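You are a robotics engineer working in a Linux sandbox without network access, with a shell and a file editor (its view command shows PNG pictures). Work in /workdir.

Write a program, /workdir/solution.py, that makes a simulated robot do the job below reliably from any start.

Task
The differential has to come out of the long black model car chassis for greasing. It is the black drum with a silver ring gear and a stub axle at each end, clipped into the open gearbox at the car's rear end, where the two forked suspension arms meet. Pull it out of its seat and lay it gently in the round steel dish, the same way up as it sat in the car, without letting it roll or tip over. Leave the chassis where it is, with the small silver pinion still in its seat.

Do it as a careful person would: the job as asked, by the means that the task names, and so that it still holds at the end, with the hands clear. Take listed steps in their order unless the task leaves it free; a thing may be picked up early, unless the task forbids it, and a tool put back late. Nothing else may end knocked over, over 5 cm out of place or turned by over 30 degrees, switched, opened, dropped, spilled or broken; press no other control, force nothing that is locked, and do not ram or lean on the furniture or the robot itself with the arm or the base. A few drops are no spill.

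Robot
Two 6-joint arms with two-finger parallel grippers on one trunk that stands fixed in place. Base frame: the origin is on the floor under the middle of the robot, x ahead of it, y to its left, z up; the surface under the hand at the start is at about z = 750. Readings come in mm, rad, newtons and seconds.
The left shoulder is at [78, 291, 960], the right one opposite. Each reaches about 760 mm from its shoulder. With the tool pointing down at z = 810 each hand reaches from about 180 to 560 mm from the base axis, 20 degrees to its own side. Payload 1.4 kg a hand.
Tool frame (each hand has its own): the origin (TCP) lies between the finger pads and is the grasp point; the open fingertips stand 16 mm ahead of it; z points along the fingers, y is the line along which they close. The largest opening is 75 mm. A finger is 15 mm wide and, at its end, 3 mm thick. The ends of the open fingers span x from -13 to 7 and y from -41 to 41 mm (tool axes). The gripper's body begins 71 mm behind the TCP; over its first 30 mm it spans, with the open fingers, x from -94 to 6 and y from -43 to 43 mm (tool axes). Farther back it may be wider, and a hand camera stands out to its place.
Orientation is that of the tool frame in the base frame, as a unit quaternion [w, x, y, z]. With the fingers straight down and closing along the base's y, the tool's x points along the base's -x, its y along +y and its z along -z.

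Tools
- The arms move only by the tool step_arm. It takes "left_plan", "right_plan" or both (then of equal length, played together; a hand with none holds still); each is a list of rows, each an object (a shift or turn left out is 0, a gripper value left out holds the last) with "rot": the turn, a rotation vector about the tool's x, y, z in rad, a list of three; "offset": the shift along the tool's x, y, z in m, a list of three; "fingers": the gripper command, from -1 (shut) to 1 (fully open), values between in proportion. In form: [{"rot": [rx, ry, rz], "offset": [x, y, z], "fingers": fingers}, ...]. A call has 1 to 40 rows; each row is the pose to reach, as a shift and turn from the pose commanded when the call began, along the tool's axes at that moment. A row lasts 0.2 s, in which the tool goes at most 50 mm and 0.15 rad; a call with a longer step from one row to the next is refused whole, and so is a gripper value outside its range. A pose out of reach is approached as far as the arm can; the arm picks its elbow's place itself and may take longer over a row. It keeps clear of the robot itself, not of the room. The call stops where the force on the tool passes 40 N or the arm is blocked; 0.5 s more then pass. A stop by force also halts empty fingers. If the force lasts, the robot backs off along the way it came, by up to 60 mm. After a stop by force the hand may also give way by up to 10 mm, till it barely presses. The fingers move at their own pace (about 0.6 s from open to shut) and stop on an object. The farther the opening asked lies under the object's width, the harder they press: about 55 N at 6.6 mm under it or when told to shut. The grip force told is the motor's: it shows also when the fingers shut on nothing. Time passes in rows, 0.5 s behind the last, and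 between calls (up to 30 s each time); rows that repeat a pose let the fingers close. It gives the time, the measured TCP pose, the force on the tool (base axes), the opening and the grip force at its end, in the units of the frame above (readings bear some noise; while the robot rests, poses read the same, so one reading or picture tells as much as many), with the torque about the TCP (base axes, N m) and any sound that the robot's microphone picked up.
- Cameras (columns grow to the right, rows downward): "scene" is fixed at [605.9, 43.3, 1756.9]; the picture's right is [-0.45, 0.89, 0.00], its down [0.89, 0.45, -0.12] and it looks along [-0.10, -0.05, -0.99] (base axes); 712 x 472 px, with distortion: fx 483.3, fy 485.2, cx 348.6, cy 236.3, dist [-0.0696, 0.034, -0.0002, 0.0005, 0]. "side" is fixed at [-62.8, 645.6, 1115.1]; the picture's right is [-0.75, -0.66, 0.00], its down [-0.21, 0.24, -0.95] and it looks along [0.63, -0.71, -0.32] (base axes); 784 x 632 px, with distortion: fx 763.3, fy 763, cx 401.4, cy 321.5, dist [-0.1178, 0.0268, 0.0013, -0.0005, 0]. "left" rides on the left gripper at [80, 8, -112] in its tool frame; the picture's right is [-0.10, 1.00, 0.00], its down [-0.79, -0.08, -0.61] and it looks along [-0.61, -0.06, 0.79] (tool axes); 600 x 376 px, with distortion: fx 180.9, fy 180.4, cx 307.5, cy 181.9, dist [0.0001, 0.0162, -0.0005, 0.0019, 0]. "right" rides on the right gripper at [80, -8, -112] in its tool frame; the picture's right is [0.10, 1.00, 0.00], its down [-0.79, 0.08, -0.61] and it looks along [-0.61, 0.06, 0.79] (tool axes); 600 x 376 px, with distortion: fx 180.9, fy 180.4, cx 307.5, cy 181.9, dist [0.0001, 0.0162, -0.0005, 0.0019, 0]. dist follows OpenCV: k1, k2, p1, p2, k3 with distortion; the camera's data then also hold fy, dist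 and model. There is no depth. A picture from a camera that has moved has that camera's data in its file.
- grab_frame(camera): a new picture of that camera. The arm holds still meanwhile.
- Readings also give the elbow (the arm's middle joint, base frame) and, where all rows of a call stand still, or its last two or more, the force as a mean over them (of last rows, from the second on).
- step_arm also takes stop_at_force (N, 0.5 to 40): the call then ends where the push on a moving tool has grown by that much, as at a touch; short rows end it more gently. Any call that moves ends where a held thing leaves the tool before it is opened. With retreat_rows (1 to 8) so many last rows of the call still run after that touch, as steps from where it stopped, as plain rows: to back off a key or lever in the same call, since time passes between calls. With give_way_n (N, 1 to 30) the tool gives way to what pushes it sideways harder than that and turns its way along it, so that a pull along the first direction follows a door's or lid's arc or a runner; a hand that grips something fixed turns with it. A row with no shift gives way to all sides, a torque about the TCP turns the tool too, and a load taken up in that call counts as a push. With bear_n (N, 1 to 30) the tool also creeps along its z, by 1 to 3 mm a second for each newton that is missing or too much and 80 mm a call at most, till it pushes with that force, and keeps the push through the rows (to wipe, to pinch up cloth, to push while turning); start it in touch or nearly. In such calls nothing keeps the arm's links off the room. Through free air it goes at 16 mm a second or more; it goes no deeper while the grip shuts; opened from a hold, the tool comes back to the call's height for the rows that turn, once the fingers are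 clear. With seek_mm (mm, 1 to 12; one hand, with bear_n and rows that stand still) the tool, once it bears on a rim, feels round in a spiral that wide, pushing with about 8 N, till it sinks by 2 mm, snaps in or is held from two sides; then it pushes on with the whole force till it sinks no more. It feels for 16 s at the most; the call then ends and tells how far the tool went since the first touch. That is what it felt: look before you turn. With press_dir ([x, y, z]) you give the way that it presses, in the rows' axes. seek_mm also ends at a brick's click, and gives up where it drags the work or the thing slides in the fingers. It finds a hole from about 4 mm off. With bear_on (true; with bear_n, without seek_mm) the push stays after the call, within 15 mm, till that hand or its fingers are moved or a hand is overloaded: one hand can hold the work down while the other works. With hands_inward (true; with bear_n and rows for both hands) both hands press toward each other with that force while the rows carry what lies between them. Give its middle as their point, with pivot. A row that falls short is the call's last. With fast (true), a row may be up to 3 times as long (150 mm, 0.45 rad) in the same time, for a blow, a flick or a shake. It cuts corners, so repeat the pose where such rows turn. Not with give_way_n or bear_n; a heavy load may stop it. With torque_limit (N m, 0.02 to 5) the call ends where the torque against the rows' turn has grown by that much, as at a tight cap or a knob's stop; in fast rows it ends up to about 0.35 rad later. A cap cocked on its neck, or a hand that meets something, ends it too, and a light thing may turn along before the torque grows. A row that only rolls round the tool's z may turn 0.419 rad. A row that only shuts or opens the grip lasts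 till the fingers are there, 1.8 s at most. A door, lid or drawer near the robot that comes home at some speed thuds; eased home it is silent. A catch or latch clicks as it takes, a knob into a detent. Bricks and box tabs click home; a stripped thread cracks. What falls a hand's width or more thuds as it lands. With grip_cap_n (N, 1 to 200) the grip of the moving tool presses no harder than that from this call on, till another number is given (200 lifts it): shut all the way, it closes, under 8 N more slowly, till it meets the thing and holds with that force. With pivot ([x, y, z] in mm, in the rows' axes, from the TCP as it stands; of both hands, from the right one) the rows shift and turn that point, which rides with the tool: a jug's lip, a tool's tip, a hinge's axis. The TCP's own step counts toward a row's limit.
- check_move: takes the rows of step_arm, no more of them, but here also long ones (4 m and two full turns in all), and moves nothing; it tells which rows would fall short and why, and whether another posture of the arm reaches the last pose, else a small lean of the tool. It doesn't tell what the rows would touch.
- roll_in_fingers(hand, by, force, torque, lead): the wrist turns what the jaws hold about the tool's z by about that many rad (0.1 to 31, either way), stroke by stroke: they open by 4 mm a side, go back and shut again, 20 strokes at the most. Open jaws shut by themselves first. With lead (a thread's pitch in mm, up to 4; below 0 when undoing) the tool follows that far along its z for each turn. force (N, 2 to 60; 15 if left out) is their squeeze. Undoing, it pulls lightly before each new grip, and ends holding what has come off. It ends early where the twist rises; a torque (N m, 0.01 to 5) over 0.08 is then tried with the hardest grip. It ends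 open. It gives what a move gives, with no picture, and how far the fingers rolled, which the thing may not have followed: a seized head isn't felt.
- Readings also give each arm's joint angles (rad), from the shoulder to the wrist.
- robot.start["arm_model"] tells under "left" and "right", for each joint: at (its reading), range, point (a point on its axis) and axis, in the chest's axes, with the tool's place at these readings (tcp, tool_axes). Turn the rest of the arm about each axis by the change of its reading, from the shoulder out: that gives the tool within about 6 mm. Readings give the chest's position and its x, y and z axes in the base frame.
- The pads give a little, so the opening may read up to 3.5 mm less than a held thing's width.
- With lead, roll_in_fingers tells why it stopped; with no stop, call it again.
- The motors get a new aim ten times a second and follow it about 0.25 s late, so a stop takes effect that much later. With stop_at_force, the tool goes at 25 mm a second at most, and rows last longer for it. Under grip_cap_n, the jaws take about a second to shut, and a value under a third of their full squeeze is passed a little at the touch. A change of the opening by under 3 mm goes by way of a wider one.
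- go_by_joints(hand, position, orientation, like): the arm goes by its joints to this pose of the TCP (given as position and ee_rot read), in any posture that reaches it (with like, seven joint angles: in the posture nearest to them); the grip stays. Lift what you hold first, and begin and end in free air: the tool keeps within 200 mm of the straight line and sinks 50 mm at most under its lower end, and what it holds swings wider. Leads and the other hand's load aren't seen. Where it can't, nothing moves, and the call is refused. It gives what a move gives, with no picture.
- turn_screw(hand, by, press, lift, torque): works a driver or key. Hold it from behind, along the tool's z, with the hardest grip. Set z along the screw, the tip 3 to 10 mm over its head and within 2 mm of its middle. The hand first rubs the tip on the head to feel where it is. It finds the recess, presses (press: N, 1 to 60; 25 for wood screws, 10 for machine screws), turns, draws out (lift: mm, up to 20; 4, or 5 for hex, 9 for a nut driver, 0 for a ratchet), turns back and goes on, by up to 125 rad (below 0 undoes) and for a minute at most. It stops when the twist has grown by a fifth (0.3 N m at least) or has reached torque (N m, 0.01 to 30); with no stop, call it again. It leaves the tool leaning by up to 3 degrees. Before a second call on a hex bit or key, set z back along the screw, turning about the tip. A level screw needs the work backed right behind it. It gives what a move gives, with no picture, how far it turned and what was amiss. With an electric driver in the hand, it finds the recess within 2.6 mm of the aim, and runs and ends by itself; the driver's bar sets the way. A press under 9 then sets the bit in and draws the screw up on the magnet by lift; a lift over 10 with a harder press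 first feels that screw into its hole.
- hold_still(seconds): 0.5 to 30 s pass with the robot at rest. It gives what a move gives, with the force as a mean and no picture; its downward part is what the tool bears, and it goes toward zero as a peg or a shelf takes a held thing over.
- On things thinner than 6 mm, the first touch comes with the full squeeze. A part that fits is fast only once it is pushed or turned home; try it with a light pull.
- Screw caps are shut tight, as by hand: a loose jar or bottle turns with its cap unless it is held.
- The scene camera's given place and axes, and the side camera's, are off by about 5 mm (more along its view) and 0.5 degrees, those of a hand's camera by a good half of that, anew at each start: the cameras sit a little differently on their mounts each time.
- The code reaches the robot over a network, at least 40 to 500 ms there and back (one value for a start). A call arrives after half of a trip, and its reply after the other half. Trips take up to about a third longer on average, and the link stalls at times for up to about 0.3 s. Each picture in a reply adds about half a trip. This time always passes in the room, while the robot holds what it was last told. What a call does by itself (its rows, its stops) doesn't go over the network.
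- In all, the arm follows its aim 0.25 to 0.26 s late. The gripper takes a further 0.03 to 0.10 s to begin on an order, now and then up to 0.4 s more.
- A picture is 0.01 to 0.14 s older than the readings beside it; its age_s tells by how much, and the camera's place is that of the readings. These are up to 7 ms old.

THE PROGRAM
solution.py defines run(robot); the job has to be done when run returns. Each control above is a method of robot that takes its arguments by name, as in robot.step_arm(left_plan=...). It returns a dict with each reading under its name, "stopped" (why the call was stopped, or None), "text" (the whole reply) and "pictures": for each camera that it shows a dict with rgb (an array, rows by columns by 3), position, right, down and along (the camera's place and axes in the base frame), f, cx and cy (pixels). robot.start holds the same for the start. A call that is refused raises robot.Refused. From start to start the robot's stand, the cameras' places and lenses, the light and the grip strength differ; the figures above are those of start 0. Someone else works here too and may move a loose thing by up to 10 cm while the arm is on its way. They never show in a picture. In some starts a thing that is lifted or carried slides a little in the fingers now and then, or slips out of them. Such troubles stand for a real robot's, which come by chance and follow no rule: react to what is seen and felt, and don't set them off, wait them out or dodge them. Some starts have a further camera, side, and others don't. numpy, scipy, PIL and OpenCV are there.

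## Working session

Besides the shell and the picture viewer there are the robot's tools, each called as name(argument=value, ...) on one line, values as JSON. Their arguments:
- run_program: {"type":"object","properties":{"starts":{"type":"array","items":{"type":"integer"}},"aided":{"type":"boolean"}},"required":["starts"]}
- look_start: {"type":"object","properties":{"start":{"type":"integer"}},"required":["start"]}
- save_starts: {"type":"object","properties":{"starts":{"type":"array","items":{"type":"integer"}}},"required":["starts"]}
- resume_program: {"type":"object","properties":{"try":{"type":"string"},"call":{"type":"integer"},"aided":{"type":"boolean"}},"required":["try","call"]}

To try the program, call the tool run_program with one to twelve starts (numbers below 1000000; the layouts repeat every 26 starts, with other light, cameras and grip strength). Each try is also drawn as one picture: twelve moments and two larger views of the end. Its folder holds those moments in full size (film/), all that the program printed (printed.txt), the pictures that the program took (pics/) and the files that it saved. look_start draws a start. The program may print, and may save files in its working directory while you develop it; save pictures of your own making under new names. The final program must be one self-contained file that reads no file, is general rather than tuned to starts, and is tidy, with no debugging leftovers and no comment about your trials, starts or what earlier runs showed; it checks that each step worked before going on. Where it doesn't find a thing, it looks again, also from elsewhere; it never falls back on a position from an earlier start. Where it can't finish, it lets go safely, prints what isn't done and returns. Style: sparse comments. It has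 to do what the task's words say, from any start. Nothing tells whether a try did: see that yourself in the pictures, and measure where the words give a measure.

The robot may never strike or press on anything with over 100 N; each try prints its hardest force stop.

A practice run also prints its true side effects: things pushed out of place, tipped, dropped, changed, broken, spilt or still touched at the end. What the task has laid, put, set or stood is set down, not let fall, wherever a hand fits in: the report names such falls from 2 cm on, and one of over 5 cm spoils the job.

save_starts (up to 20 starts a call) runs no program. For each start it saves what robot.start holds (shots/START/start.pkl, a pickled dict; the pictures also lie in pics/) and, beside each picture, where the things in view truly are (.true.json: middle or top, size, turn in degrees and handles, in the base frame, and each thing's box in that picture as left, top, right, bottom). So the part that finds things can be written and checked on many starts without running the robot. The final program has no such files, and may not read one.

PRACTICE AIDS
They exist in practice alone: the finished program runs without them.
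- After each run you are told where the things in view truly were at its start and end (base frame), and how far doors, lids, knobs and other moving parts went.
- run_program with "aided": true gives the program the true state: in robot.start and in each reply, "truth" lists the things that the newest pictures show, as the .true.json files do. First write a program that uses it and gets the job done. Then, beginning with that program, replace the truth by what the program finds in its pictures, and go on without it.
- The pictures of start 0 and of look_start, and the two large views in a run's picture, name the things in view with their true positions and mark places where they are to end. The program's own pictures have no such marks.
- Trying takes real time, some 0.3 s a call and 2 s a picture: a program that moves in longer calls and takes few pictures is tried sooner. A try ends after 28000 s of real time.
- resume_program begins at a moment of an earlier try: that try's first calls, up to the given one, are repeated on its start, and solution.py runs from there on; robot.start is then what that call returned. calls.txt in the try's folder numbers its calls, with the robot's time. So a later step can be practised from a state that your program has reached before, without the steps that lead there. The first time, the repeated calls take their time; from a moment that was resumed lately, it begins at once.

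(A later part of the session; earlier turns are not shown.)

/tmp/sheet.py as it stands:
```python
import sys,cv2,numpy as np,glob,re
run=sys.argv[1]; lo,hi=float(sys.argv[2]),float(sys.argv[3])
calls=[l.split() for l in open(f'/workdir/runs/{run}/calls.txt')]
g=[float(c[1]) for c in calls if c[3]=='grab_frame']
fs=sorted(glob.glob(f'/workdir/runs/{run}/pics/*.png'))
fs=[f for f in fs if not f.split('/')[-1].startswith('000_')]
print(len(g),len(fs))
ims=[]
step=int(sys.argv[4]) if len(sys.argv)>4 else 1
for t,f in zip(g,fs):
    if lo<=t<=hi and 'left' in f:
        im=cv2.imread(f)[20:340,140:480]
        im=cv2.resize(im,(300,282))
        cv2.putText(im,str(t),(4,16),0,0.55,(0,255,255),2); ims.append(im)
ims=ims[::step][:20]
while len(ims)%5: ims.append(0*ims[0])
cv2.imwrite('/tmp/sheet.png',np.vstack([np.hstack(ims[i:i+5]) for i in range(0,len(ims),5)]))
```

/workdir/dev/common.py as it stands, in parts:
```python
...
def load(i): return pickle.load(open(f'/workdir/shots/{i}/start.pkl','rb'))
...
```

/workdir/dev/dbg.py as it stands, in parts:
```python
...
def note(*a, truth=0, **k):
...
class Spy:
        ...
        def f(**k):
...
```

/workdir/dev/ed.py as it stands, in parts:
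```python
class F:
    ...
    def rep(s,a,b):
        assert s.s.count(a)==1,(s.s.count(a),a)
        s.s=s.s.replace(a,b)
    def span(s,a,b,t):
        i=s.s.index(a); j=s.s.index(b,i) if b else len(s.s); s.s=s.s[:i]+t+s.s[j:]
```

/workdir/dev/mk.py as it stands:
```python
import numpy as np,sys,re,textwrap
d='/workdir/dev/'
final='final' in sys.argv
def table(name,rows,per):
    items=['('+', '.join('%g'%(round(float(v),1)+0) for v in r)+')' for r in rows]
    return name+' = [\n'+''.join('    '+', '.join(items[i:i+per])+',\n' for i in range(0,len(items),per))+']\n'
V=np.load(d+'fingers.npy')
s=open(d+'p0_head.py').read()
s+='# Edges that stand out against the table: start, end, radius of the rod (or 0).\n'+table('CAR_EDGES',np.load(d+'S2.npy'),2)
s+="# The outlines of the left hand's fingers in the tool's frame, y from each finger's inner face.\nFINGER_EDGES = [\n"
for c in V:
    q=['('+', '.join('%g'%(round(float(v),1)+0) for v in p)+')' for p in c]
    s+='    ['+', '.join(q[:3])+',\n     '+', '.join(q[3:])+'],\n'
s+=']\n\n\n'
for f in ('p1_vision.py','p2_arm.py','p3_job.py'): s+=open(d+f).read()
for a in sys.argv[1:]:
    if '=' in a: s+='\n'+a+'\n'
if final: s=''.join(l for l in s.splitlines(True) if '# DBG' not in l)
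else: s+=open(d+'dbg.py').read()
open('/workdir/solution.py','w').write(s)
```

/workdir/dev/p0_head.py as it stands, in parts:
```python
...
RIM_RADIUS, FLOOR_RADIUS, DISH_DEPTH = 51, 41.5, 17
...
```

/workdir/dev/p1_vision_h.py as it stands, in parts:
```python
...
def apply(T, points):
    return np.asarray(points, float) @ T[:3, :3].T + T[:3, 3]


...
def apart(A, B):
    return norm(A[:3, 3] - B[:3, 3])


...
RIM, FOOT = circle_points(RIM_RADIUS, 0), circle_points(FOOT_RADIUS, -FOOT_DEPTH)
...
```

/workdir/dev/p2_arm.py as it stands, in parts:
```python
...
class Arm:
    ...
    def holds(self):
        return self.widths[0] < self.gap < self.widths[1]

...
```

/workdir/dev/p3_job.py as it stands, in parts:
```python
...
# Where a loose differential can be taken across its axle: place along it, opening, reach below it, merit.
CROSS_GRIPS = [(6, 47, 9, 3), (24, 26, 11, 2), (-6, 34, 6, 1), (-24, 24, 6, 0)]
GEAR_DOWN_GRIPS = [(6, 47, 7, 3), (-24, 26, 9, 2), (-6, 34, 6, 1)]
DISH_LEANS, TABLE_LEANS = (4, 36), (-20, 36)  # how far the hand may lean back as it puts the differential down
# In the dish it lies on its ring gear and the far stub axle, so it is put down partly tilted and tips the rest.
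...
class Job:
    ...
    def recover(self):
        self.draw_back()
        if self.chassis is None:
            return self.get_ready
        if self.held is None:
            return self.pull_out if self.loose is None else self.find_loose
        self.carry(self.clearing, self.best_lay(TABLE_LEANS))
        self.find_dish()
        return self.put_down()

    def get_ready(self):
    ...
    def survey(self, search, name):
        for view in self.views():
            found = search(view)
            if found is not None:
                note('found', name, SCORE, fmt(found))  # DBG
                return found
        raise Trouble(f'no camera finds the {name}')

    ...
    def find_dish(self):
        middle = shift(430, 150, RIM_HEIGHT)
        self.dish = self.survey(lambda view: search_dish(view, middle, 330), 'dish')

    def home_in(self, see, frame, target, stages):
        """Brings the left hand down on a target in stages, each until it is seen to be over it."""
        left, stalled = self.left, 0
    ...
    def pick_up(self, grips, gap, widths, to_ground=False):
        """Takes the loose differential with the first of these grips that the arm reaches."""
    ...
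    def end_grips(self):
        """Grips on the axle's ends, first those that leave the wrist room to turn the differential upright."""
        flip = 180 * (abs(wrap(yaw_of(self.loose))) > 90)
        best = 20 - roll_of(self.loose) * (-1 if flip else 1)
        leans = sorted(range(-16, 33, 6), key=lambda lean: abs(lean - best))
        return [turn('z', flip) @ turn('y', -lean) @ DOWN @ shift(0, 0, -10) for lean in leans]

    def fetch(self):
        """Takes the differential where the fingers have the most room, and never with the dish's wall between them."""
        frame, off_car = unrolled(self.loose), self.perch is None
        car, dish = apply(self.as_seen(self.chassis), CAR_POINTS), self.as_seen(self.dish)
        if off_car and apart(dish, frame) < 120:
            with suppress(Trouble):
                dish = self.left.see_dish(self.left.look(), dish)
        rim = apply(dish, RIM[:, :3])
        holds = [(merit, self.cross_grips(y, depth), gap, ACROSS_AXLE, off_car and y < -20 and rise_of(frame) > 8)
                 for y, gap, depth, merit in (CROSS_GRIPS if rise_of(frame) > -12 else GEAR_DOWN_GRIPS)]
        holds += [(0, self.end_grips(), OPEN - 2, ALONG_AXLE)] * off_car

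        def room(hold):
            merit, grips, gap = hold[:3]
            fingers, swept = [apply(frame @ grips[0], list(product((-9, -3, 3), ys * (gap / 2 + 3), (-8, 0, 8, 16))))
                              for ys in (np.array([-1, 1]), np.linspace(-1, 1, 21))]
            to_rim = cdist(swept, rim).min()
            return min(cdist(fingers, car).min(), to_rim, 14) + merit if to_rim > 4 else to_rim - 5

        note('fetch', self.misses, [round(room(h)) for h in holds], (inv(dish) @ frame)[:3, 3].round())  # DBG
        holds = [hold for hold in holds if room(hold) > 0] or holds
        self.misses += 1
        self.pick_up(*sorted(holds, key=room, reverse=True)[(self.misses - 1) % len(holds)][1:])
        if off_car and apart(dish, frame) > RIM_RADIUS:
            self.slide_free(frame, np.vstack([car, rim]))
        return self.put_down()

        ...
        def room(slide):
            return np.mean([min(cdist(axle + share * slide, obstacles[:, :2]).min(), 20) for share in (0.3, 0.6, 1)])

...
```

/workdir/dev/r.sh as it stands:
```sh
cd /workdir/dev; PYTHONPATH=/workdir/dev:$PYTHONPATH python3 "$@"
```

```bash
cd /workdir/dev; for s in 143 160 156 157; do echo == $s; grep "TROUBLE\|PERCH\|fetch\|ROLL\| end \|slid \|GRIP\|PICK\|clasped\|rest \|pull \|PRESS" /workdir/runs/056_start$s/notes.txt | sed 's/the left arm stopped in //; s/(left hand): the held thing left the tool/slip/; s/TROUBLE /!/; s/TRUE //; s/yaw/y/; s/rise/ri/' | cut -c1-140; done
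```

```text
== 143
33.2 GRIP 61.4 [0.1, 0.6, 0.5, -0.8, 0.3, -0.7] [456  22 782] y 0 ri 0 roll 0
40.9 PRESS [-0.9 -1.  -7.7] 
42.3 pull -0.3 
43.7 pull 2.0 
45.1 pull 5.6 
50.4 !the differential has not come out [456  23 782] y 0 ri 0 roll 0
110.3 PERCH 4 0.11 [ 0.5 -0.8  1.4] -0.84 -3.83 [0 0 0] y 0 ri 0 roll 0
156.0 GRIP 61.4 [0.3, -0.4, 0.2, 1.9, 1.1, 0.7] [457  23 782] y 0 ri 0 roll 0
163.5 PRESS [-3.1 -0.6 -9.1] 
164.9 pull -0.5 
166.3 pull -0.1 
167.6 pull 3.3 
169.0 pull 7.0 
187.0 !the left arm forced drop [307 183 772] y -18 ri -9 roll 142
201.8 rest [-10.9, 1.7, -17.8, 301.3, 184.6, 783.0] rolled -131.64 -127.72 [307 183 772] y -18 ri -9 roll 142
201.8 fetch 0 [-4, 16, 5, 8, 7] [-26. -16.  10.] 
216.3 PICK [-0.2, -0.1, 0.2, 0.5, -0.6, -1.6] [305 180 773] y -6 ri -9 roll 144
218.2 clasped 21.5 [304 179 773] y -8 ri -10 roll 140
219.2 !row 2 slip [308 173 768] y -151 ri 16 roll 125
231.0 rest [5.7, -21.7, -149.2, 302.4, 173.8, 776.0] rolled 191.2 63.23 [308 173 768] y -151 ri 16 roll 125
231.0 fetch 1 [-2, -4, -1, -2, -4] [-24. -14.   3.] 
247.0 PICK [-0.6, -0.5, 0.5, 2.3, -2.4, 0.2] [302 170 771] y -157 ri 18 roll 162
248.8 clasped 32.2 [306 171 772] y -163 ri 20 roll 159
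285.1 rest [13.3, -0.9, -8.1, 366.4, 326.1, 765.4] rolled 21.74 77.65 [368 328 764] y -6 ri 17 roll 133
295.4 ROLL 93.65 False [368 328 764] y -6 ri 17 roll 133
306.6 PICK [-0.3, 0.3, 0.1, -1.2, -1.2, 0.3] [368 328 764] y -6 ri 17 roll 133
308.4 clasped 61.0 [368 327 764] y -7 ri 17 roll 133
341.6 rest [15.2, -0.4, -3.1, 385.8, 317.4, 766.2] rolled 7.26 49.82 [388 318 764] y -3 ri 16 roll 89
351.9 ROLL 78.82 False [388 318 764] y -3 ri 16 roll 89
364.8 PICK [0.0, 0.1, -0.1, -0.2, -0.7, 0.9] [388 318 764] y -3 ri 16 roll 89
366.5 clasped 61.4 [388 317 764] y -3 ri 16 roll 89
398.3 rest [14.2, -0.2, -1.4, 379.7, 319.1, 766.2] rolled 3.62 31.42 [382 319 764] y -1 ri 16 roll 36
408.5 ROLL 39.42 True [382 319 764] y -1 ri 16 roll 36
421.4 PICK [0.0, 0.3, 0.0, -0.9, 0.1, -1.4] [382 319 764] y -1 ri 16 roll 36
423.1 clasped 61.4 [382 319 764] y -1 ri 16 roll 36
453.7 rest [14.4, -0.4, -3.0, 341.2, 184.2, 768.1] rolled 6.04 8.09 [343 183 768] y 0 ri 16 roll 0
458.9 end (np.float64(0.0), np.True_) [343 183 768] y 0 ri 16 roll 0
== 160
50.3 !the left hand does not settle on its place [406  24 782] y 0 ri 0 roll -9
95.5 GRIP 61.5 [-0.0, -0.1, -0.2, 1.2, 0.3, -0.5] [406  26 782] y 0 ri 0 roll -9
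105.3 PRESS [-1.4  0.6 -8.4] 
106.9 pull 0.5 
108.5 pull 0.7 
110.1 pull 2.1 
111.8 pull 3.9 
113.4 pull 5.5 
132.8 !the left arm forced drop [300 172 775] y 32 ri -27 roll 35
151.3 rest [-34.6, -8.6, 27.0, 298.2, 162.2, 783.8] rolled -73.88 -79.01 [300 172 775] y 32 ri -27 roll 35
151.3 fetch 0 [11, 15, 8, 11] [ 17. -28.   9.] 
174.3 PICK [-0.0, 0.0, 0.0, 0.4, -1.3, -1.8] [299 172 774] y 28 ri -26 roll 34
176.2 !the fingers have missed their hold [301 173 773] y 42 ri -13 roll -85
193.2 rest [-15.8, -4.4, 31.2, 311.7, 174.6, 776.8] rolled 43.14 -35.88 [309 184 773] y 32 ri -12 roll 18
193.2 fetch 0 [-2, -4, -3, -3] [ 29. -16.   4.] 
210.0 PICK [-0.4, -0.7, -0.1, 3.1, -1.5, -0.7] [318 183 774] y 31 ri 0 roll 36
212.0 clasped 32.3 [313 180 774] y 33 ri -8 roll 28
257.2 rest [11.2, -0.2, -1.6, 367.5, 282.7, 765.5] rolled 2.91 -23.2 [365 283 764] y 0 ri 16 roll 36
270.9 ROLL 31.8 True [365 283 764] y 0 ri 16 roll 36
287.5 PICK [-0.0, -0.1, -0.2, -0.7, -0.5, -1.7] [365 283 764] y 0 ri 16 roll 36
289.5 clasped 61.5 [365 282 764] y 0 ri 15 roll 33
329.4 rest [13.1, -7.7, -60.4, 291.5, 185.3, 777.1] rolled 3.09 -1.29 [290 196 768] y -58 ri 16 roll 0
337.3 end (np.float64(0.0), np.True_) [290 196 768] y -58 ri 16 roll 0
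== 156
32.7 GRIP 61.4 [0.1, -0.4, -0.3, 1.7, 0.3, 0.4] [456  71 782] y 0 ri 0 roll 0
39.9 PRESS [-1.5 -1.3 -8.6] 
41.2 pull 0.2 
42.6 pull 0.3 
44.0 pull 2.1 
45.3 pull 4.6 
46.7 pull 6.3 
63.2 !the left arm forced drop [372 180 764] y -13 ri 16 roll -166
78.0 rest [18.5, -5.9, -35.2, 390.1, 167.4, 766.9] rolled 165.01 162.66 [388 173 764] y -35 ri 16 roll -89
78.0 fetch 0 [15, 16, 12, 14, 14] [ 55. -77.  -6.] 
91.9 PICK [0.0, 0.3, 0.1, 0.3, 0.6, -1.3] [384 173 764] y -30 ri 17 roll -89
93.7 clasped 10.6 [388 170 764] y -38 ri 16 roll -75
133.7 rest [14.2, -0.6, -4.6, 399.5, 344.1, 763.3] rolled 10.0 160.7 [399 343 764] y -1 ri 16 roll -89
143.8 ROLL 138.7 False [399 343 764] y -1 ri 16 roll -89
156.6 PICK [-0.1, -0.6, 0.2, 2.7, 0.2, 2.5] [399 343 764] y -1 ri 16 roll -89
158.4 clasped 61.3 [398 343 764] y -1 ri 16 roll -89
188.8 rest [16.3, -0.6, -4.0, 402.8, 351.8, 765.8] rolled 8.71 92.93 [403 349 764] y -2 ri 17 roll -139
198.8 ROLL 37.93 True [403 349 764] y -2 ri 17 roll -139
211.6 PICK [-0.3, 0.3, -0.0, 0.1, -0.0, 1.2] [403 349 764] y -2 ri 17 roll -139
213.4 clasped 61.3 [403 349 764] y -2 ri 17 roll -139
217.9 !row 4 slip [395 320 764] y -3 ri 16 roll -142
230.3 rest [15.7, -0.8, -5.7, 398.4, 320.1, 764.0] rolled 15.6 54.91 [395 320 764] y -3 ri 16 roll -142
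232.4 rest [14.6, -0.8, -6.3, 395.8, 321.2, 764.1] rolled 1.65 56.56 [395 320 764] y -3 ri 16 roll -142
242.3 ROLL 35.56 True [395 320 764] y -3 ri 16 roll -142
255.4 PICK [0.1, -0.5, -0.0, 3.0, 0.5, 1.5] [395 320 764] y -3 ri 16 roll -142
257.2 clasped 61.4 [394 320 764] y -4 ri 16 roll -146
285.4 rest [15.3, -0.5, -4.0, 334.3, 247.5, 774.4] rolled 7.75 5.7 [334 251 768] y 0 ri 16 roll -179
290.6 end (np.float64(0.0), np.True_) [334 251 768] y 0 ri 16 roll -179
== 157
44.4 GRIP 61.5 [-0.3, -0.4, 0.0, 0.9, 0.4, 0.1] [406  22 782] y 0 ri 0 roll 0
54.1 PRESS [-0.4  0.  -8.6] 
55.6 pull 0.3 
57.2 pull 1.8 
58.8 pull 4.1 
60.3 pull 6.0 
80.1 !the left arm forced drop [277 182 768] y -59 ri 16 roll -1
98.7 rest [18.3, -9.1, -52.3, 269.7, 175.7, 776.2] rolled -34.43 -36.18 [277 182 768] y -59 ri 16 roll -1
98.7 fetch 0 [14, 16, 12, -1, -3] [ -4. -17.   3.] 
117.5 PICK [0.3, -0.5, -0.0, 0.7, 1.1, -0.0] [277 181 768] y -61 ri 17 roll 1
119.5 !the fingers have missed their hold [275 165 768] y -92 ri 16 roll 30
133.1 rest [10.2, -10.9, -93.6, 268.9, 160.0, 774.1] rolled 87.49 51.31 [276 166 768] y -96 ri 16 roll 35
133.1 fetch 0 [-3, -2, -3, -2, -4] [ -2. -28.   2.] 
164.2 PICK [0.7, 1.8, -0.4, -4.9, 2.9, -5.1] [289 189 768] y -72 ri 17 roll 15
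166.2 clasped 6.3 [244 236 768] y 12 ri 16 roll -105
206.1 !the differential is not where it was laid [302 260 768] y 90 ri 18 roll -8
221.0 rest [11.2, 11.8, 92.0, 303.8, 251.9, 765.7] rolled -311.29 90.73 [302 260 768] y 90 ri 18 roll -8
221.0 fetch 0 [8, -3, 15, 14, -3] [-22.   5.  -7.] 
235.6 PICK [0.2, -0.0, -0.1, 1.5, 0.6, -1.8] [302 260 768] y 90 ri 18 roll -8
237.6 clasped 23.1 [301 260 768] y 89 ri 18 roll -9
276.5 rest [13.4, 0.1, 1.0, 379.5, 283.8, 766.9] rolled 1.09 82.48 [382 286 764] y 0 ri 16 roll -14
287.5 !the left camera has lost the differential [382 286 764] y 0 ri 16 roll -14
302.4 rest [10.6, 0.0, 0.1, 380.2, 280.0, 763.7] rolled -2.93 79.55 [382 286 764] y 0 ri 16 roll -14
305.2 rest [10.3, 0.0, 0.2, 380.5, 283.3, 764.6] rolled -0.2 79.35 [382 286 764] y 0 ri 16 roll -14
316.3 !the left camera has lost the differential [382 286 764] y 0 ri 16 roll -14
331.2 rest [10.5, -0.0, -0.2, 380.2, 280.3, 763.8] rolled -11.71 67.64 [382 286 764] y 0 ri 16 roll -14
331.2 fetch 0 [-3, 10, -3, -4, 12] [64. 14. -6.] 
347.9 PICK [0.3, -0.2, 0.0, 1.0, 0.9, 0.5] [382 286 764] y 0 ri 16 roll -14
349.8 clasped 61.2 [382 287 764] y 0 ri 16 roll -14
352.4 slid [400 285 764] y 0 ri 16 roll -9
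385.5 rest [11.8, -0.6, -5.3, 387.0, 276.8, 766.8] rolled 17.61 36.59 [389 279 764] y -6 ri 16 roll -35
398.7 ROLL 83.59 False [389 279 764] y -6 ri 16 roll -35
414.8 PICK [-0.2, -0.1, -0.1, 1.8, 0.6, -0.0] [389 279 764] y -6 ri 16 roll -35
416.8 clasped 61.2 [389 279 764] y -6 ri 16 roll -35
448.3 rest [13.4, 0.1, 1.2, 377.2, 276.0, 767.8] rolled -0.59 33.78 [380 279 764] y 0 ri 16 roll -89
461.4 !the left camera has lost the differential [380 279 764] y 0 ri 16 roll -89
476.4 rest [11.1, -0.1, -0.7, 376.4, 272.2, 765.8] rolled -8.44 25.34 [380 279 764] y 0 ri 16 roll -89
479.0 rest [10.1, -0.1, -0.9, 377.4, 275.8, 765.5] rolled 0.43 25.77 [380 279 764] y 0 ri 16 roll -89
491.9 !the left camera has lost the differential [380 279 764] y 0 ri 16 roll -89
507.0 rest [11.6, -0.1, -1.0, 376.6, 272.4, 765.7] rolled -14.67 11.1 [380 279 764] y 0 ri 16 roll -89
507.0 fetch 0 [-1, 8, -1, -4, 10] [66.  8. -4.] 
523.1 PICK [-0.2, 0.0, -0.1, 1.8, -1.3, 1.4] [380 279 764] y 0 ri 16 roll -89
525.1 clasped 61.5 [380 277 764] y 0 ri 16 roll -89
557.0 rest [13.3, -0.3, -2.5, 374.8, 276.4, 767.5] rolled 8.98 10.75 [377 279 764] y -3 ri 16 roll -90
570.0 !the left camera has lost the differential [377 279 764] y -3 ri 16 roll -90
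585.4 rest [12.8, -0.3, -2.5, 374.2, 273.0, 765.3] rolled -15.38 -4.64 [377 279 764] y -3 ri 16 roll -90
588.1 rest [11.3, -0.3, -3.4, 374.7, 276.7, 766.1] rolled 2.43 -2.21 [377 279 764] y -3 ri 16 roll -90
601.0 !the left camera has lost the differential [377 279 764] y -3 ri 16 roll -90
616.2 rest [13.0, -0.3, -2.7, 373.8, 273.2, 765.5] rolled -15.01 -17.22 [377 279 764] y -3 ri 16 roll -90
616.2 fetch 0 [-1, 11, -1, -3, 6] [68. 10. -3.] 
633.2 !something is in the way of the left hand [378 279 764] y -3 ri 16 roll -90
649.9 rest [11.1, -0.3, -3.2, 375.1, 272.5, 764.1] rolled -8.85 -26.07 [377 279 764] y -3 ri 16 roll -90
649.9 fetch 1 [12, 16, 13, 14, 14] [83. 15. -5.] 
673.4 PICK [-0.1, 0.3, -0.2, -2.6, 1.3, -4.3] [377 279 764] y -3 ri 16 roll -90
675.3 clasped 8.4 [376 280 764] y -7 ri 17 roll -89
707.2 rest [11.8, -0.7, -7.0, 375.7, 281.9, 765.7] rolled 21.94 9.23 [377 286 764] y -7 ri 16 roll -70
720.5 ROLL -55.77 False [377 286 764] y -7 ri 16 roll -70
733.9 PICK [-0.5, -0.2, -1.2, -0.8, -0.6, 3.2] [377 286 764] y -7 ri 16 roll -70
735.9 clasped 61.2 [379 285 764] y -6 ri 17 roll -76
769.7 rest [12.1, -0.2, -1.8, 372.4, 276.4, 767.2] rolled 7.75 4.23 [375 279 764] y -2 ri 16 roll -18
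783.6 ROLL -37.77 False [375 279 764] y -2 ri 16 roll -18
799.1 PICK [-0.2, -0.2, -0.8, 0.8, -1.6, 4.1] [375 279 764] y -2 ri 16 roll -18
801.1 clasped 61.2 [375 277 764] y -2 ri 16 roll -18
834.0 rest [11.8, -0.1, -1.2, 367.8, 276.4, 766.7] rolled 7.03 9.56 [369 279 764] y -1 ri 16 roll 19
847.9 ROLL 19.56 True [369 279 764] y -1 ri 16 roll 19
864.3 PICK [-0.3, 0.3, -0.2, -1.1, 0.1, -0.2] [369 279 764] y -1 ri 16 roll 19
866.3 clasped 61.5 [369 278 764] y -1 ri 17 roll 15
901.8 rest [10.0, -5.8, -60.6, 291.1, 258.8, 770.7] rolled 5.7 4.54 [296 262 768] y -59 ri 16 roll -3
909.8 end (np.float64(0.0), np.True_) [296 262 768] y -59 ri 16 roll -3
```

```bash
cd /workdir/runs; for d in 0[2-5]*_start*; do f=$d/notes.txt; [ -f $f ] || continue; l=$(grep -m1 "DROP\|left the tool\|slipped out" $f | cut -c1-60); if [ -n "$l" ] && ! echo "$l" | grep -q DROP; then echo "$d $(grep -m1 'TROUBLE.*\(left the tool\|slipped\)' $f | sed 's/the left arm stopped in //; s/(left hand): the held thing left the tool/slip/' | cut -c1-90)"; fi; done | head -60; ls | wc -l; cd /workdir/dev; python3 /tmp/sheet.py 056_start157 95 200
```

```text
021_start19 85.8 TROUBLE the left arm stopped: stopped in row 8 slip; the commanded pose is now the me
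022_start19 85.0 TROUBLE the left arm stopped: stopped in row 17 slip; the commanded pose is now the m
027_start35 65.0 TROUBLE the right arm stopped in row 1 slip TRUE [456  70 782] yaw 1 rise 0 roll -34
027_start37 51.8 TROUBLE row 5 slip TRUE [456  23 782] yaw 0 rise 0 roll 41
032_start67 67.9 TROUBLE row 5 slip TRUE [452  22 785] yaw -11 rise -10 roll -11
033_start87 79.4 TROUBLE row 4 slip TRUE [455  71 783] yaw 0 rise 0 roll 9
037_start106 61.9 TROUBLE row 4 slip TRUE [455  21 782] yaw 0 rise 0 roll 26
046_start121 67.8 TROUBLE row 5 slip TRUE [457  23 783] yaw 0 rise 0 roll 4
049_start215 69.1 TROUBLE row 10 slip TRUE [367   7 795] yaw -14 rise 63 roll 13
051_start215 707.7 TROUBLE row 15 slip TRUE [305 220 777] yaw -40 rise 38 roll 0
053_start138 64.4 TROUBLE row 5 slip TRUE [455  21 783] yaw 0 rise 0 roll 4
192
195 195
```

View /tmp/sheet.png

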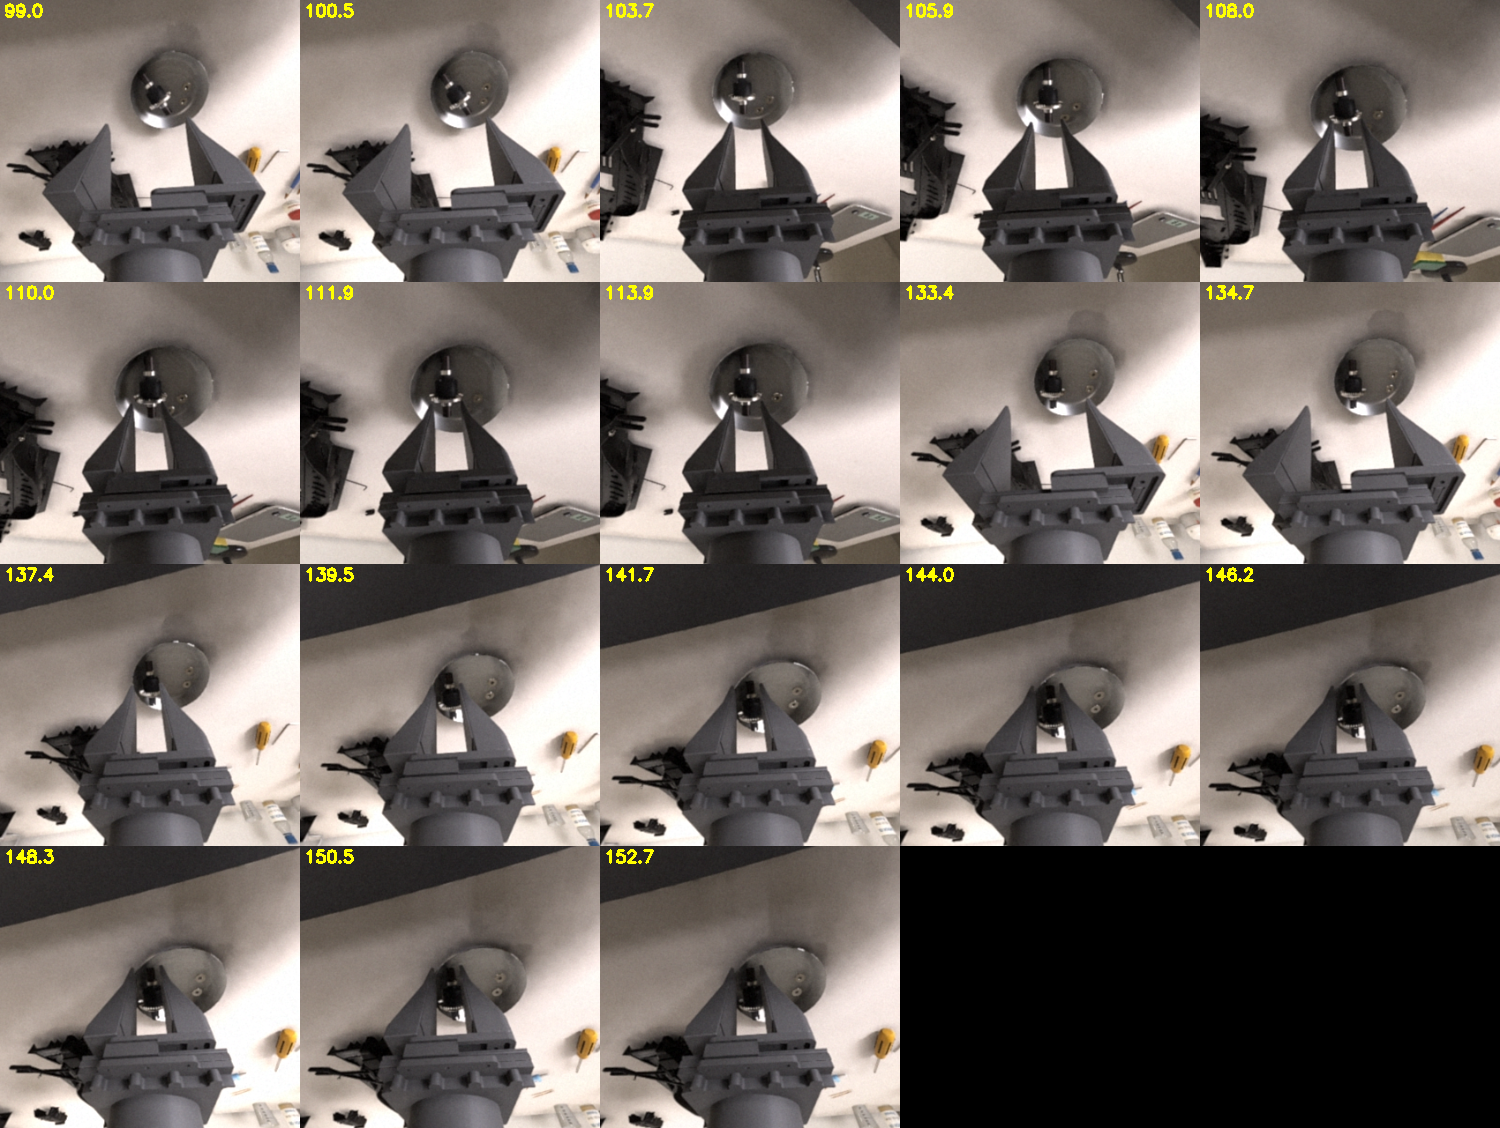

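```bash
cd /workdir/runs; cat > /tmp/st.py <<'EOF'
import glob,re,collections,pickle,numpy as np
res=collections.defaultdict(list)
for d in sorted(glob.glob('0[3-5]*_start*')):
    try: L=pickle.load(open(d+'/log.pkl','rb'))
    except Exception: continue
    gap=None;cur=None;clock=0
    for e in L:
        if e['kind']=='step_arm': gap=e['reply']['left_finger_gap']; clock=e['reply']['clock']
        if e['kind']!='note': continue
        a=e['a']
        if a[0]=='fetch': isf=True
        if a[0]=='PICK': cur=dict(run=d,t=clock,open=round(gap),off=a[1][3:],gap=None,out=None); res[min((24,26,34,47,73),key=lambda g:abs(g-gap))].append(cur)
        elif cur and cur['out'] is None:
            if a[0]=='clasped': cur['gap']=a[1]
            elif a[0]=='TROUBLE': cur['out']='%s@%d'%('miss' if cur['gap'] is None else 'slip' if 'left the' in a[1] else a[1][:12],clock-cur['t'])
            elif a[0] in('aside','laid'): cur['out']='ok'
            elif a[0].startswith('DROP'): cur['out']='forced'
for k in sorted(res):
    print(k,len(res[k]),collections.Counter((c['out'] or '').split('@')[0] for c in res[k]))
    if k<70:
        for c in res[k]: print('   ',c['run'],c['t'],c['off'],c['gap'],c['out'])
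EOF
python3 /tmp/st.py
```

```text
24 9 Counter({'ok': 5, 'slip': 2, 'miss': 2})
    036_start106 103.5 [-0.0, 0.2, -0.1] 10.4 slip@5
    036_start110 106.8 [0.2, 1.7, -2.5] None miss@2
    036_start110 141.2 [-1.7, -1.3, -2.4] None miss@2
    037_start110 117.8 [-1.6, -3.1, -6.9] 8.7 slip@7
    054_start137 236.1 [0.8, -3.2, -1.6] 10.3 ok
    055_start146 169.7 [-1.3, -1.3, -9.1] 9.0 ok
    055_start156 209.3 [-1.3, 5.3, -12.8] 10.4 ok
    056_start157 164.2 [-4.9, 2.9, -5.1] 6.3 ok
    056_start157 673.4 [-2.6, 1.3, -4.3] 8.4 ok
26 38 Counter({'ok': 18, 'miss': 13, 'slip': 7})
    033_start67 592.2 [0.8, -0.6, -1.8] 9.0 ok
    033_start85 153.3 [1.0, -0.1, -2.4] 9.0 ok
    033_start85 598.9 [-2.2, 0.6, -7.4] 10.6 ok
    033_start85 759.4 [-0.3, -0.8, 0.5] 8.8 ok
    033_start87 499.4 [0.4, 0.8, 2.9] None miss@2
    036_start107 141.8 [1.6, 0.1, -1.3] 8.9 ok
    036_start109 142.0 [0.6, -0.7, -1.5] 9.1 ok
    036_start111 118.6 [-0.7, 0.6, -2.3] 9.2 ok
    037_start106 204.2 [-1.4, 3.2, 4.0] 8.9 ok
    037_start115 93.5 [0.9, 2.1, 1.4] 9.0 ok
    037_start116 135.8 [1.0, -0.9, -2.1] 9.2 ok
    049_start215 138.8 [0.0, -0.0, -1.9] 9.0 ok
    051_start215 633.4 [0.1, 0.3, -2.3] 9.2 ok
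    051_start215 743.1 [-0.9, -1.6, -2.0] 10.2 slip@6
    051_start215 781.3 [-2.2, -1.4, -2.1] 10.5 ok
    053_start130 114.2 [-0.7, -0.1, -0.0] 10.3 slip@7
    053_start134 425.5 [-0.7, -0.0, -1.8] 10.3 ok
    053_start136 255.5 [1.0, 0.6, -0.9] 9.0 slip@7
    055_start142 106.3 [-1.2, -1.1, -2.4] 8.7 ok
    055_start143 93.5 [0.8, 1.9, 6.2] None miss@1
    055_start143 128.2 [1.5, 1.7, 4.8] None miss@2
    055_start143 166.6 [1.3, 0.8, 3.8] None miss@1
    055_start143 238.2 [1.1, -0.5, -1.8] 4.8 ok
    055_start146 359.0 [-0.5, 3.2, 5.5] None miss@1
    055_start146 385.9 [-0.6, -0.7, 5.1] None miss@1
    055_start146 413.5 [-0.3, 0.8, -1.7] None miss@1
    055_start146 470.6 [-0.4, 0.3, -2.5] None miss@1
    055_start146 530.2 [1.7, 0.8, 6.4] None miss@1
    055_start148 94.4 [-0.4, 0.2, -1.8] 9.2 ok
    055_start149 104.3 [0.3, -0.0, -0.8] None miss@1
    055_start156 96.4 [0.3, 2.0, 4.8] 24.1 slip@3
    055_start156 130.7 [0.4, 1.3, 5.4] 24.2 slip@3
    055_start156 166.4 [-0.4, 1.4, 4.4] None miss@1
    056_start143 216.3 [0.5, -0.6, -1.6] 21.5 slip@2
    056_start149 103.1 [1.2, -0.3, -1.3] 10.5 slip@5
    056_start156 91.9 [0.3, 0.6, -1.3] 10.6 ok
    056_start157 117.5 [0.7, 1.1, -0.0] None miss@2
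    056_start160 174.3 [0.4, -1.3, -1.8] None miss@1
34 9 Counter({'ok': 6, 'slip': 3})
    036_start110 174.3 [-1.1, -0.3, -2.4] 28.5 ok
    053_start135 125.2 [-0.7, -1.6, -2.6] 23.8 ok
    053_start137 106.2 [0.0, 0.5, -4.1] 31.9 slip@11
    053_start139 95.7 [-2.4, -0.5, -1.9] 28.9 ok
    055_start146 125.9 [-1.6, -0.5, -3.0] 26.2 slip@4
    055_start146 328.2 [0.1, 0.2, -1.5] 23.2 slip@7
    056_start149 411.7 [-0.3, -0.2, -2.9] 23.1 ok
    056_start157 235.6 [1.5, 0.6, -1.8] 23.1 ok
    056_start158 142.9 [-1.0, -0.4, -1.9] 23.3 ok
47 33 Counter({'ok': 30, 'slip': 3})
    033_start87 1778.8 [0.1, -0.2, -1.1] 31.9 ok
    033_start87 1911.2 [0.1, -0.2, -1.6] 32.1 ok
    035_start103 324.6 [-2.5, 1.0, -4.0] 32.4 ok
    036_start105 102.2 [0.9, -0.1, 1.5] 32.0 ok
    036_start106 138.9 [0.7, -0.3, 1.8] 32.2 ok
    036_start107 267.2 [-0.4, 1.6, 4.6] 32.2 slip@5
    036_start107 307.9 [0.1, 0.1, 3.2] 32.2 ok
    036_start108 102.5 [-2.0, -1.1, -2.5] 32.3 ok
    036_start114 123.8 [1.6, 0.3, -2.3] 32.2 ok
    037_start110 155.2 [0.4, -0.2, -1.8] 32.3 ok
    037_start110 396.1 [-3.2, -0.6, -3.8] 32.3 ok
    037_start115 250.0 [-0.9, 0.5, -3.2] 32.0 ok
    037_start118 117.0 [-0.8, 0.1, -2.2] 32.0 ok
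    037_start118 255.6 [0.5, 0.3, -1.4] 22.4 ok
    049_start215 226.4 [-1.0, 0.2, -1.5] 31.0 ok
    049_start215 388.8 [-1.3, 0.4, -2.0] 31.2 ok
    052_start215 817.6 [1.2, 1.2, -2.0] 32.2 ok
    053_start130 154.8 [-1.8, 1.1, -4.6] 32.2 slip@5
    053_start130 197.3 [-1.6, 0.7, -1.3] 32.2 ok
    053_start134 253.8 [-1.4, 2.2, -5.1] 32.4 ok
    053_start136 297.0 [0.6, 0.2, -1.7] 32.2 ok
    053_start140 115.2 [-0.2, -0.9, -1.3] 32.1 ok
    055_start142 209.4 [-2.7, -1.8, -3.1] 29.6 ok
    055_start143 298.1 [0.4, 1.0, -4.0] 32.2 ok
    055_start146 94.5 [2.0, 0.5, -1.1] 32.0 slip@6
    055_start146 556.4 [-0.4, 0.3, -1.3] 23.0 ok
    055_start149 134.1 [0.8, -0.0, -3.4] 32.3 ok
    055_start156 456.6 [-0.0, 0.5, -1.8] 32.3 ok
    056_start143 247.0 [2.3, -2.4, 0.2] 32.2 ok
    056_start146 95.1 [-0.5, 0.1, -1.3] 32.2 ok
    056_start146 190.2 [0.1, -1.2, -0.6] 32.2 ok
    056_start149 135.2 [-2.7, -1.7, -2.3] 32.3 ok
    056_start160 210.0 [3.1, -1.5, -0.7] 32.3 ok
73 165 Counter({'ok': 137, 'slip': 24, 'forced': 3, 'the place to': 1})
```

```bash
cd /workdir/dev; cat > /tmp/e.py <<'EOF'
from ed import F
with F('p3_job.py') as f:
    f.rep('''CROSS_GRIPS = [(6, 47, 9, 3), (24, 26, 11, 2), (-6, 34, 6, 1), (-24, 24, 6, 0)]
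GEAR_DOWN_GRIPS = [(6, 47, 7, 3), (-24, 26, 9, 2), (-6, 34, 6, 1)]
''','''CROSS_GRIPS = [(6, 47, 8, 3), (6, 39, 7, 1), (-8, 33, 6, 2), (27.5, 26, 9, 1), (-26, 24, 6, 0)]
GEAR_DOWN_GRIPS = [(6, 47, 7, 3), (6, 39, 7, 1), (-4, 33, 6, 2), (-28, 26, 9, 2)]
''')
    f.span('''        def room(hold):
            merit''', '''        note('fetch',''', '''        def room(hold):
            merit, grips, gap = hold[:3]
            fingers, swept = [apply(frame @ grips[0], list(product((-9, -3, 3), ys * (gap / 2 + 3), (-8, 0, 8, 16))))
                              for ys in (np.array([-1, 1]), np.linspace(-1, 1, 21))]
            x, y, z = apply(inv(dish), swept).T
            to_rim = max(RIM_RADIUS - np.hypot(x, y).max(), np.hypot(x, y).min() - RIM_RADIUS, z.min())
            return min(cdist(fingers, car).min(), to_rim, 9) + merit

''')
    f.rep('''        rim = apply(dish, RIM[:, :3])
''','')
    f.rep("np.vstack([car, rim])", "np.vstack([car, apply(dish, RIM[:, :3])])")
    f.rep("holds += [(0, self.end_grips()", "holds += [(1, self.end_grips()")
    f.rep('''        holds = [hold for hold in holds if room(hold) > 0] or holds
''','''        holds = sorted(holds, key=room, reverse=True)[:max(sum(room(hold) > 2 for hold in holds), 2)]
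''')
    f.rep("self.pick_up(*sorted(holds, key=room, reverse=True)[(self.misses - 1) % len(holds)][1:])","self.pick_up(*holds[(self.misses - 1) % len(holds)][1:])")
    f.rep('''middle, 330), 'dish')
''','''middle, 330), 'dish')
        if self.clearing is None or apart(self.dish, self.clearing) < 100:
            self.clearing = self.survey(search_clearing, 'room on the table')
''')
    f.rep('''        self.find_dish()
        self.clearing = self.survey(search_clearing, 'room on the table')
        self.chassis''','''        self.find_dish()
        self.chassis''')
with F('p0_head.py') as f:
    f.rep("(4, 36)","(7.3, 36)")
EOF
cat ed.py; bash r.sh /tmp/e.py; sed -n '/def fetch/,/def slide_free/p' p3_job.py
```

```text
class F:
    def __init__(s,n): s.n=n; s.s=open('/workdir/dev/'+n).read()
    def __enter__(s): return s
    def __exit__(s,*a):
        if a[0] is None: open('/workdir/dev/'+s.n,'w').write(s.s)
    def rep(s,a,b):
        assert s.s.count(a)==1,(s.s.count(a),a)
        s.s=s.s.replace(a,b)
    def span(s,a,b,t):
        i=s.s.index(a); j=s.s.index(b,i) if b else len(s.s); s.s=s.s[:i]+t+s.s[j:]
    def fetch(self):
        """Takes the differential where the fingers have the most room, and never with the dish's wall between them."""
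        frame, off_car = unrolled(self.loose), self.perch is None
        car, dish = apply(self.as_seen(self.chassis), CAR_POINTS), self.as_seen(self.dish)
        if off_car and apart(dish, frame) < 120:
            with suppress(Trouble):
                dish = self.left.see_dish(self.left.look(), dish)
        holds = [(merit, self.cross_grips(y, depth), gap, ACROSS_AXLE, off_car and y < -20 and rise_of(frame) > 8)
                 for y, gap, depth, merit in (CROSS_GRIPS if rise_of(frame) > -12 else GEAR_DOWN_GRIPS)]
        holds += [(1, self.end_grips(), OPEN - 2, ALONG_AXLE)] * off_car

        def room(hold):
            merit, grips, gap = hold[:3]
            fingers, swept = [apply(frame @ grips[0], list(product((-9, -3, 3), ys * (gap / 2 + 3), (-8, 0, 8, 16))))
                              for ys in (np.array([-1, 1]), np.linspace(-1, 1, 21))]
            x, y, z = apply(inv(dish), swept).T
            to_rim = max(RIM_RADIUS - np.hypot(x, y).max(), np.hypot(x, y).min() - RIM_RADIUS, z.min())
            return min(cdist(fingers, car).min(), to_rim, 9) + merit

        note('fetch', self.misses, [round(room(h)) for h in holds], (inv(dish) @ frame)[:3, 3].round())  # DBG
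        holds = sorted(holds, key=room, reverse=True)[:max(sum(room(hold) > 2 for hold in holds), 2)]
        self.misses += 1
        self.pick_up(*holds[(self.misses - 1) % len(holds)][1:])
        if off_car and apart(dish, frame) > RIM_RADIUS:
            self.slide_free(frame, np.vstack([car, apply(dish, RIM[:, :3])]))
        return self.put_down()

    def slide_free(self, frame, obstacles):
```

```bash
cd /workdir/dev; sed -i 's/(-4, 33, 6, 2)/(-6, 33, 6, 2)/' p3_job.py; python3 mk.py "DROPS=[110,150,190,215,235,255,275]"
```

```text
(no output)
```

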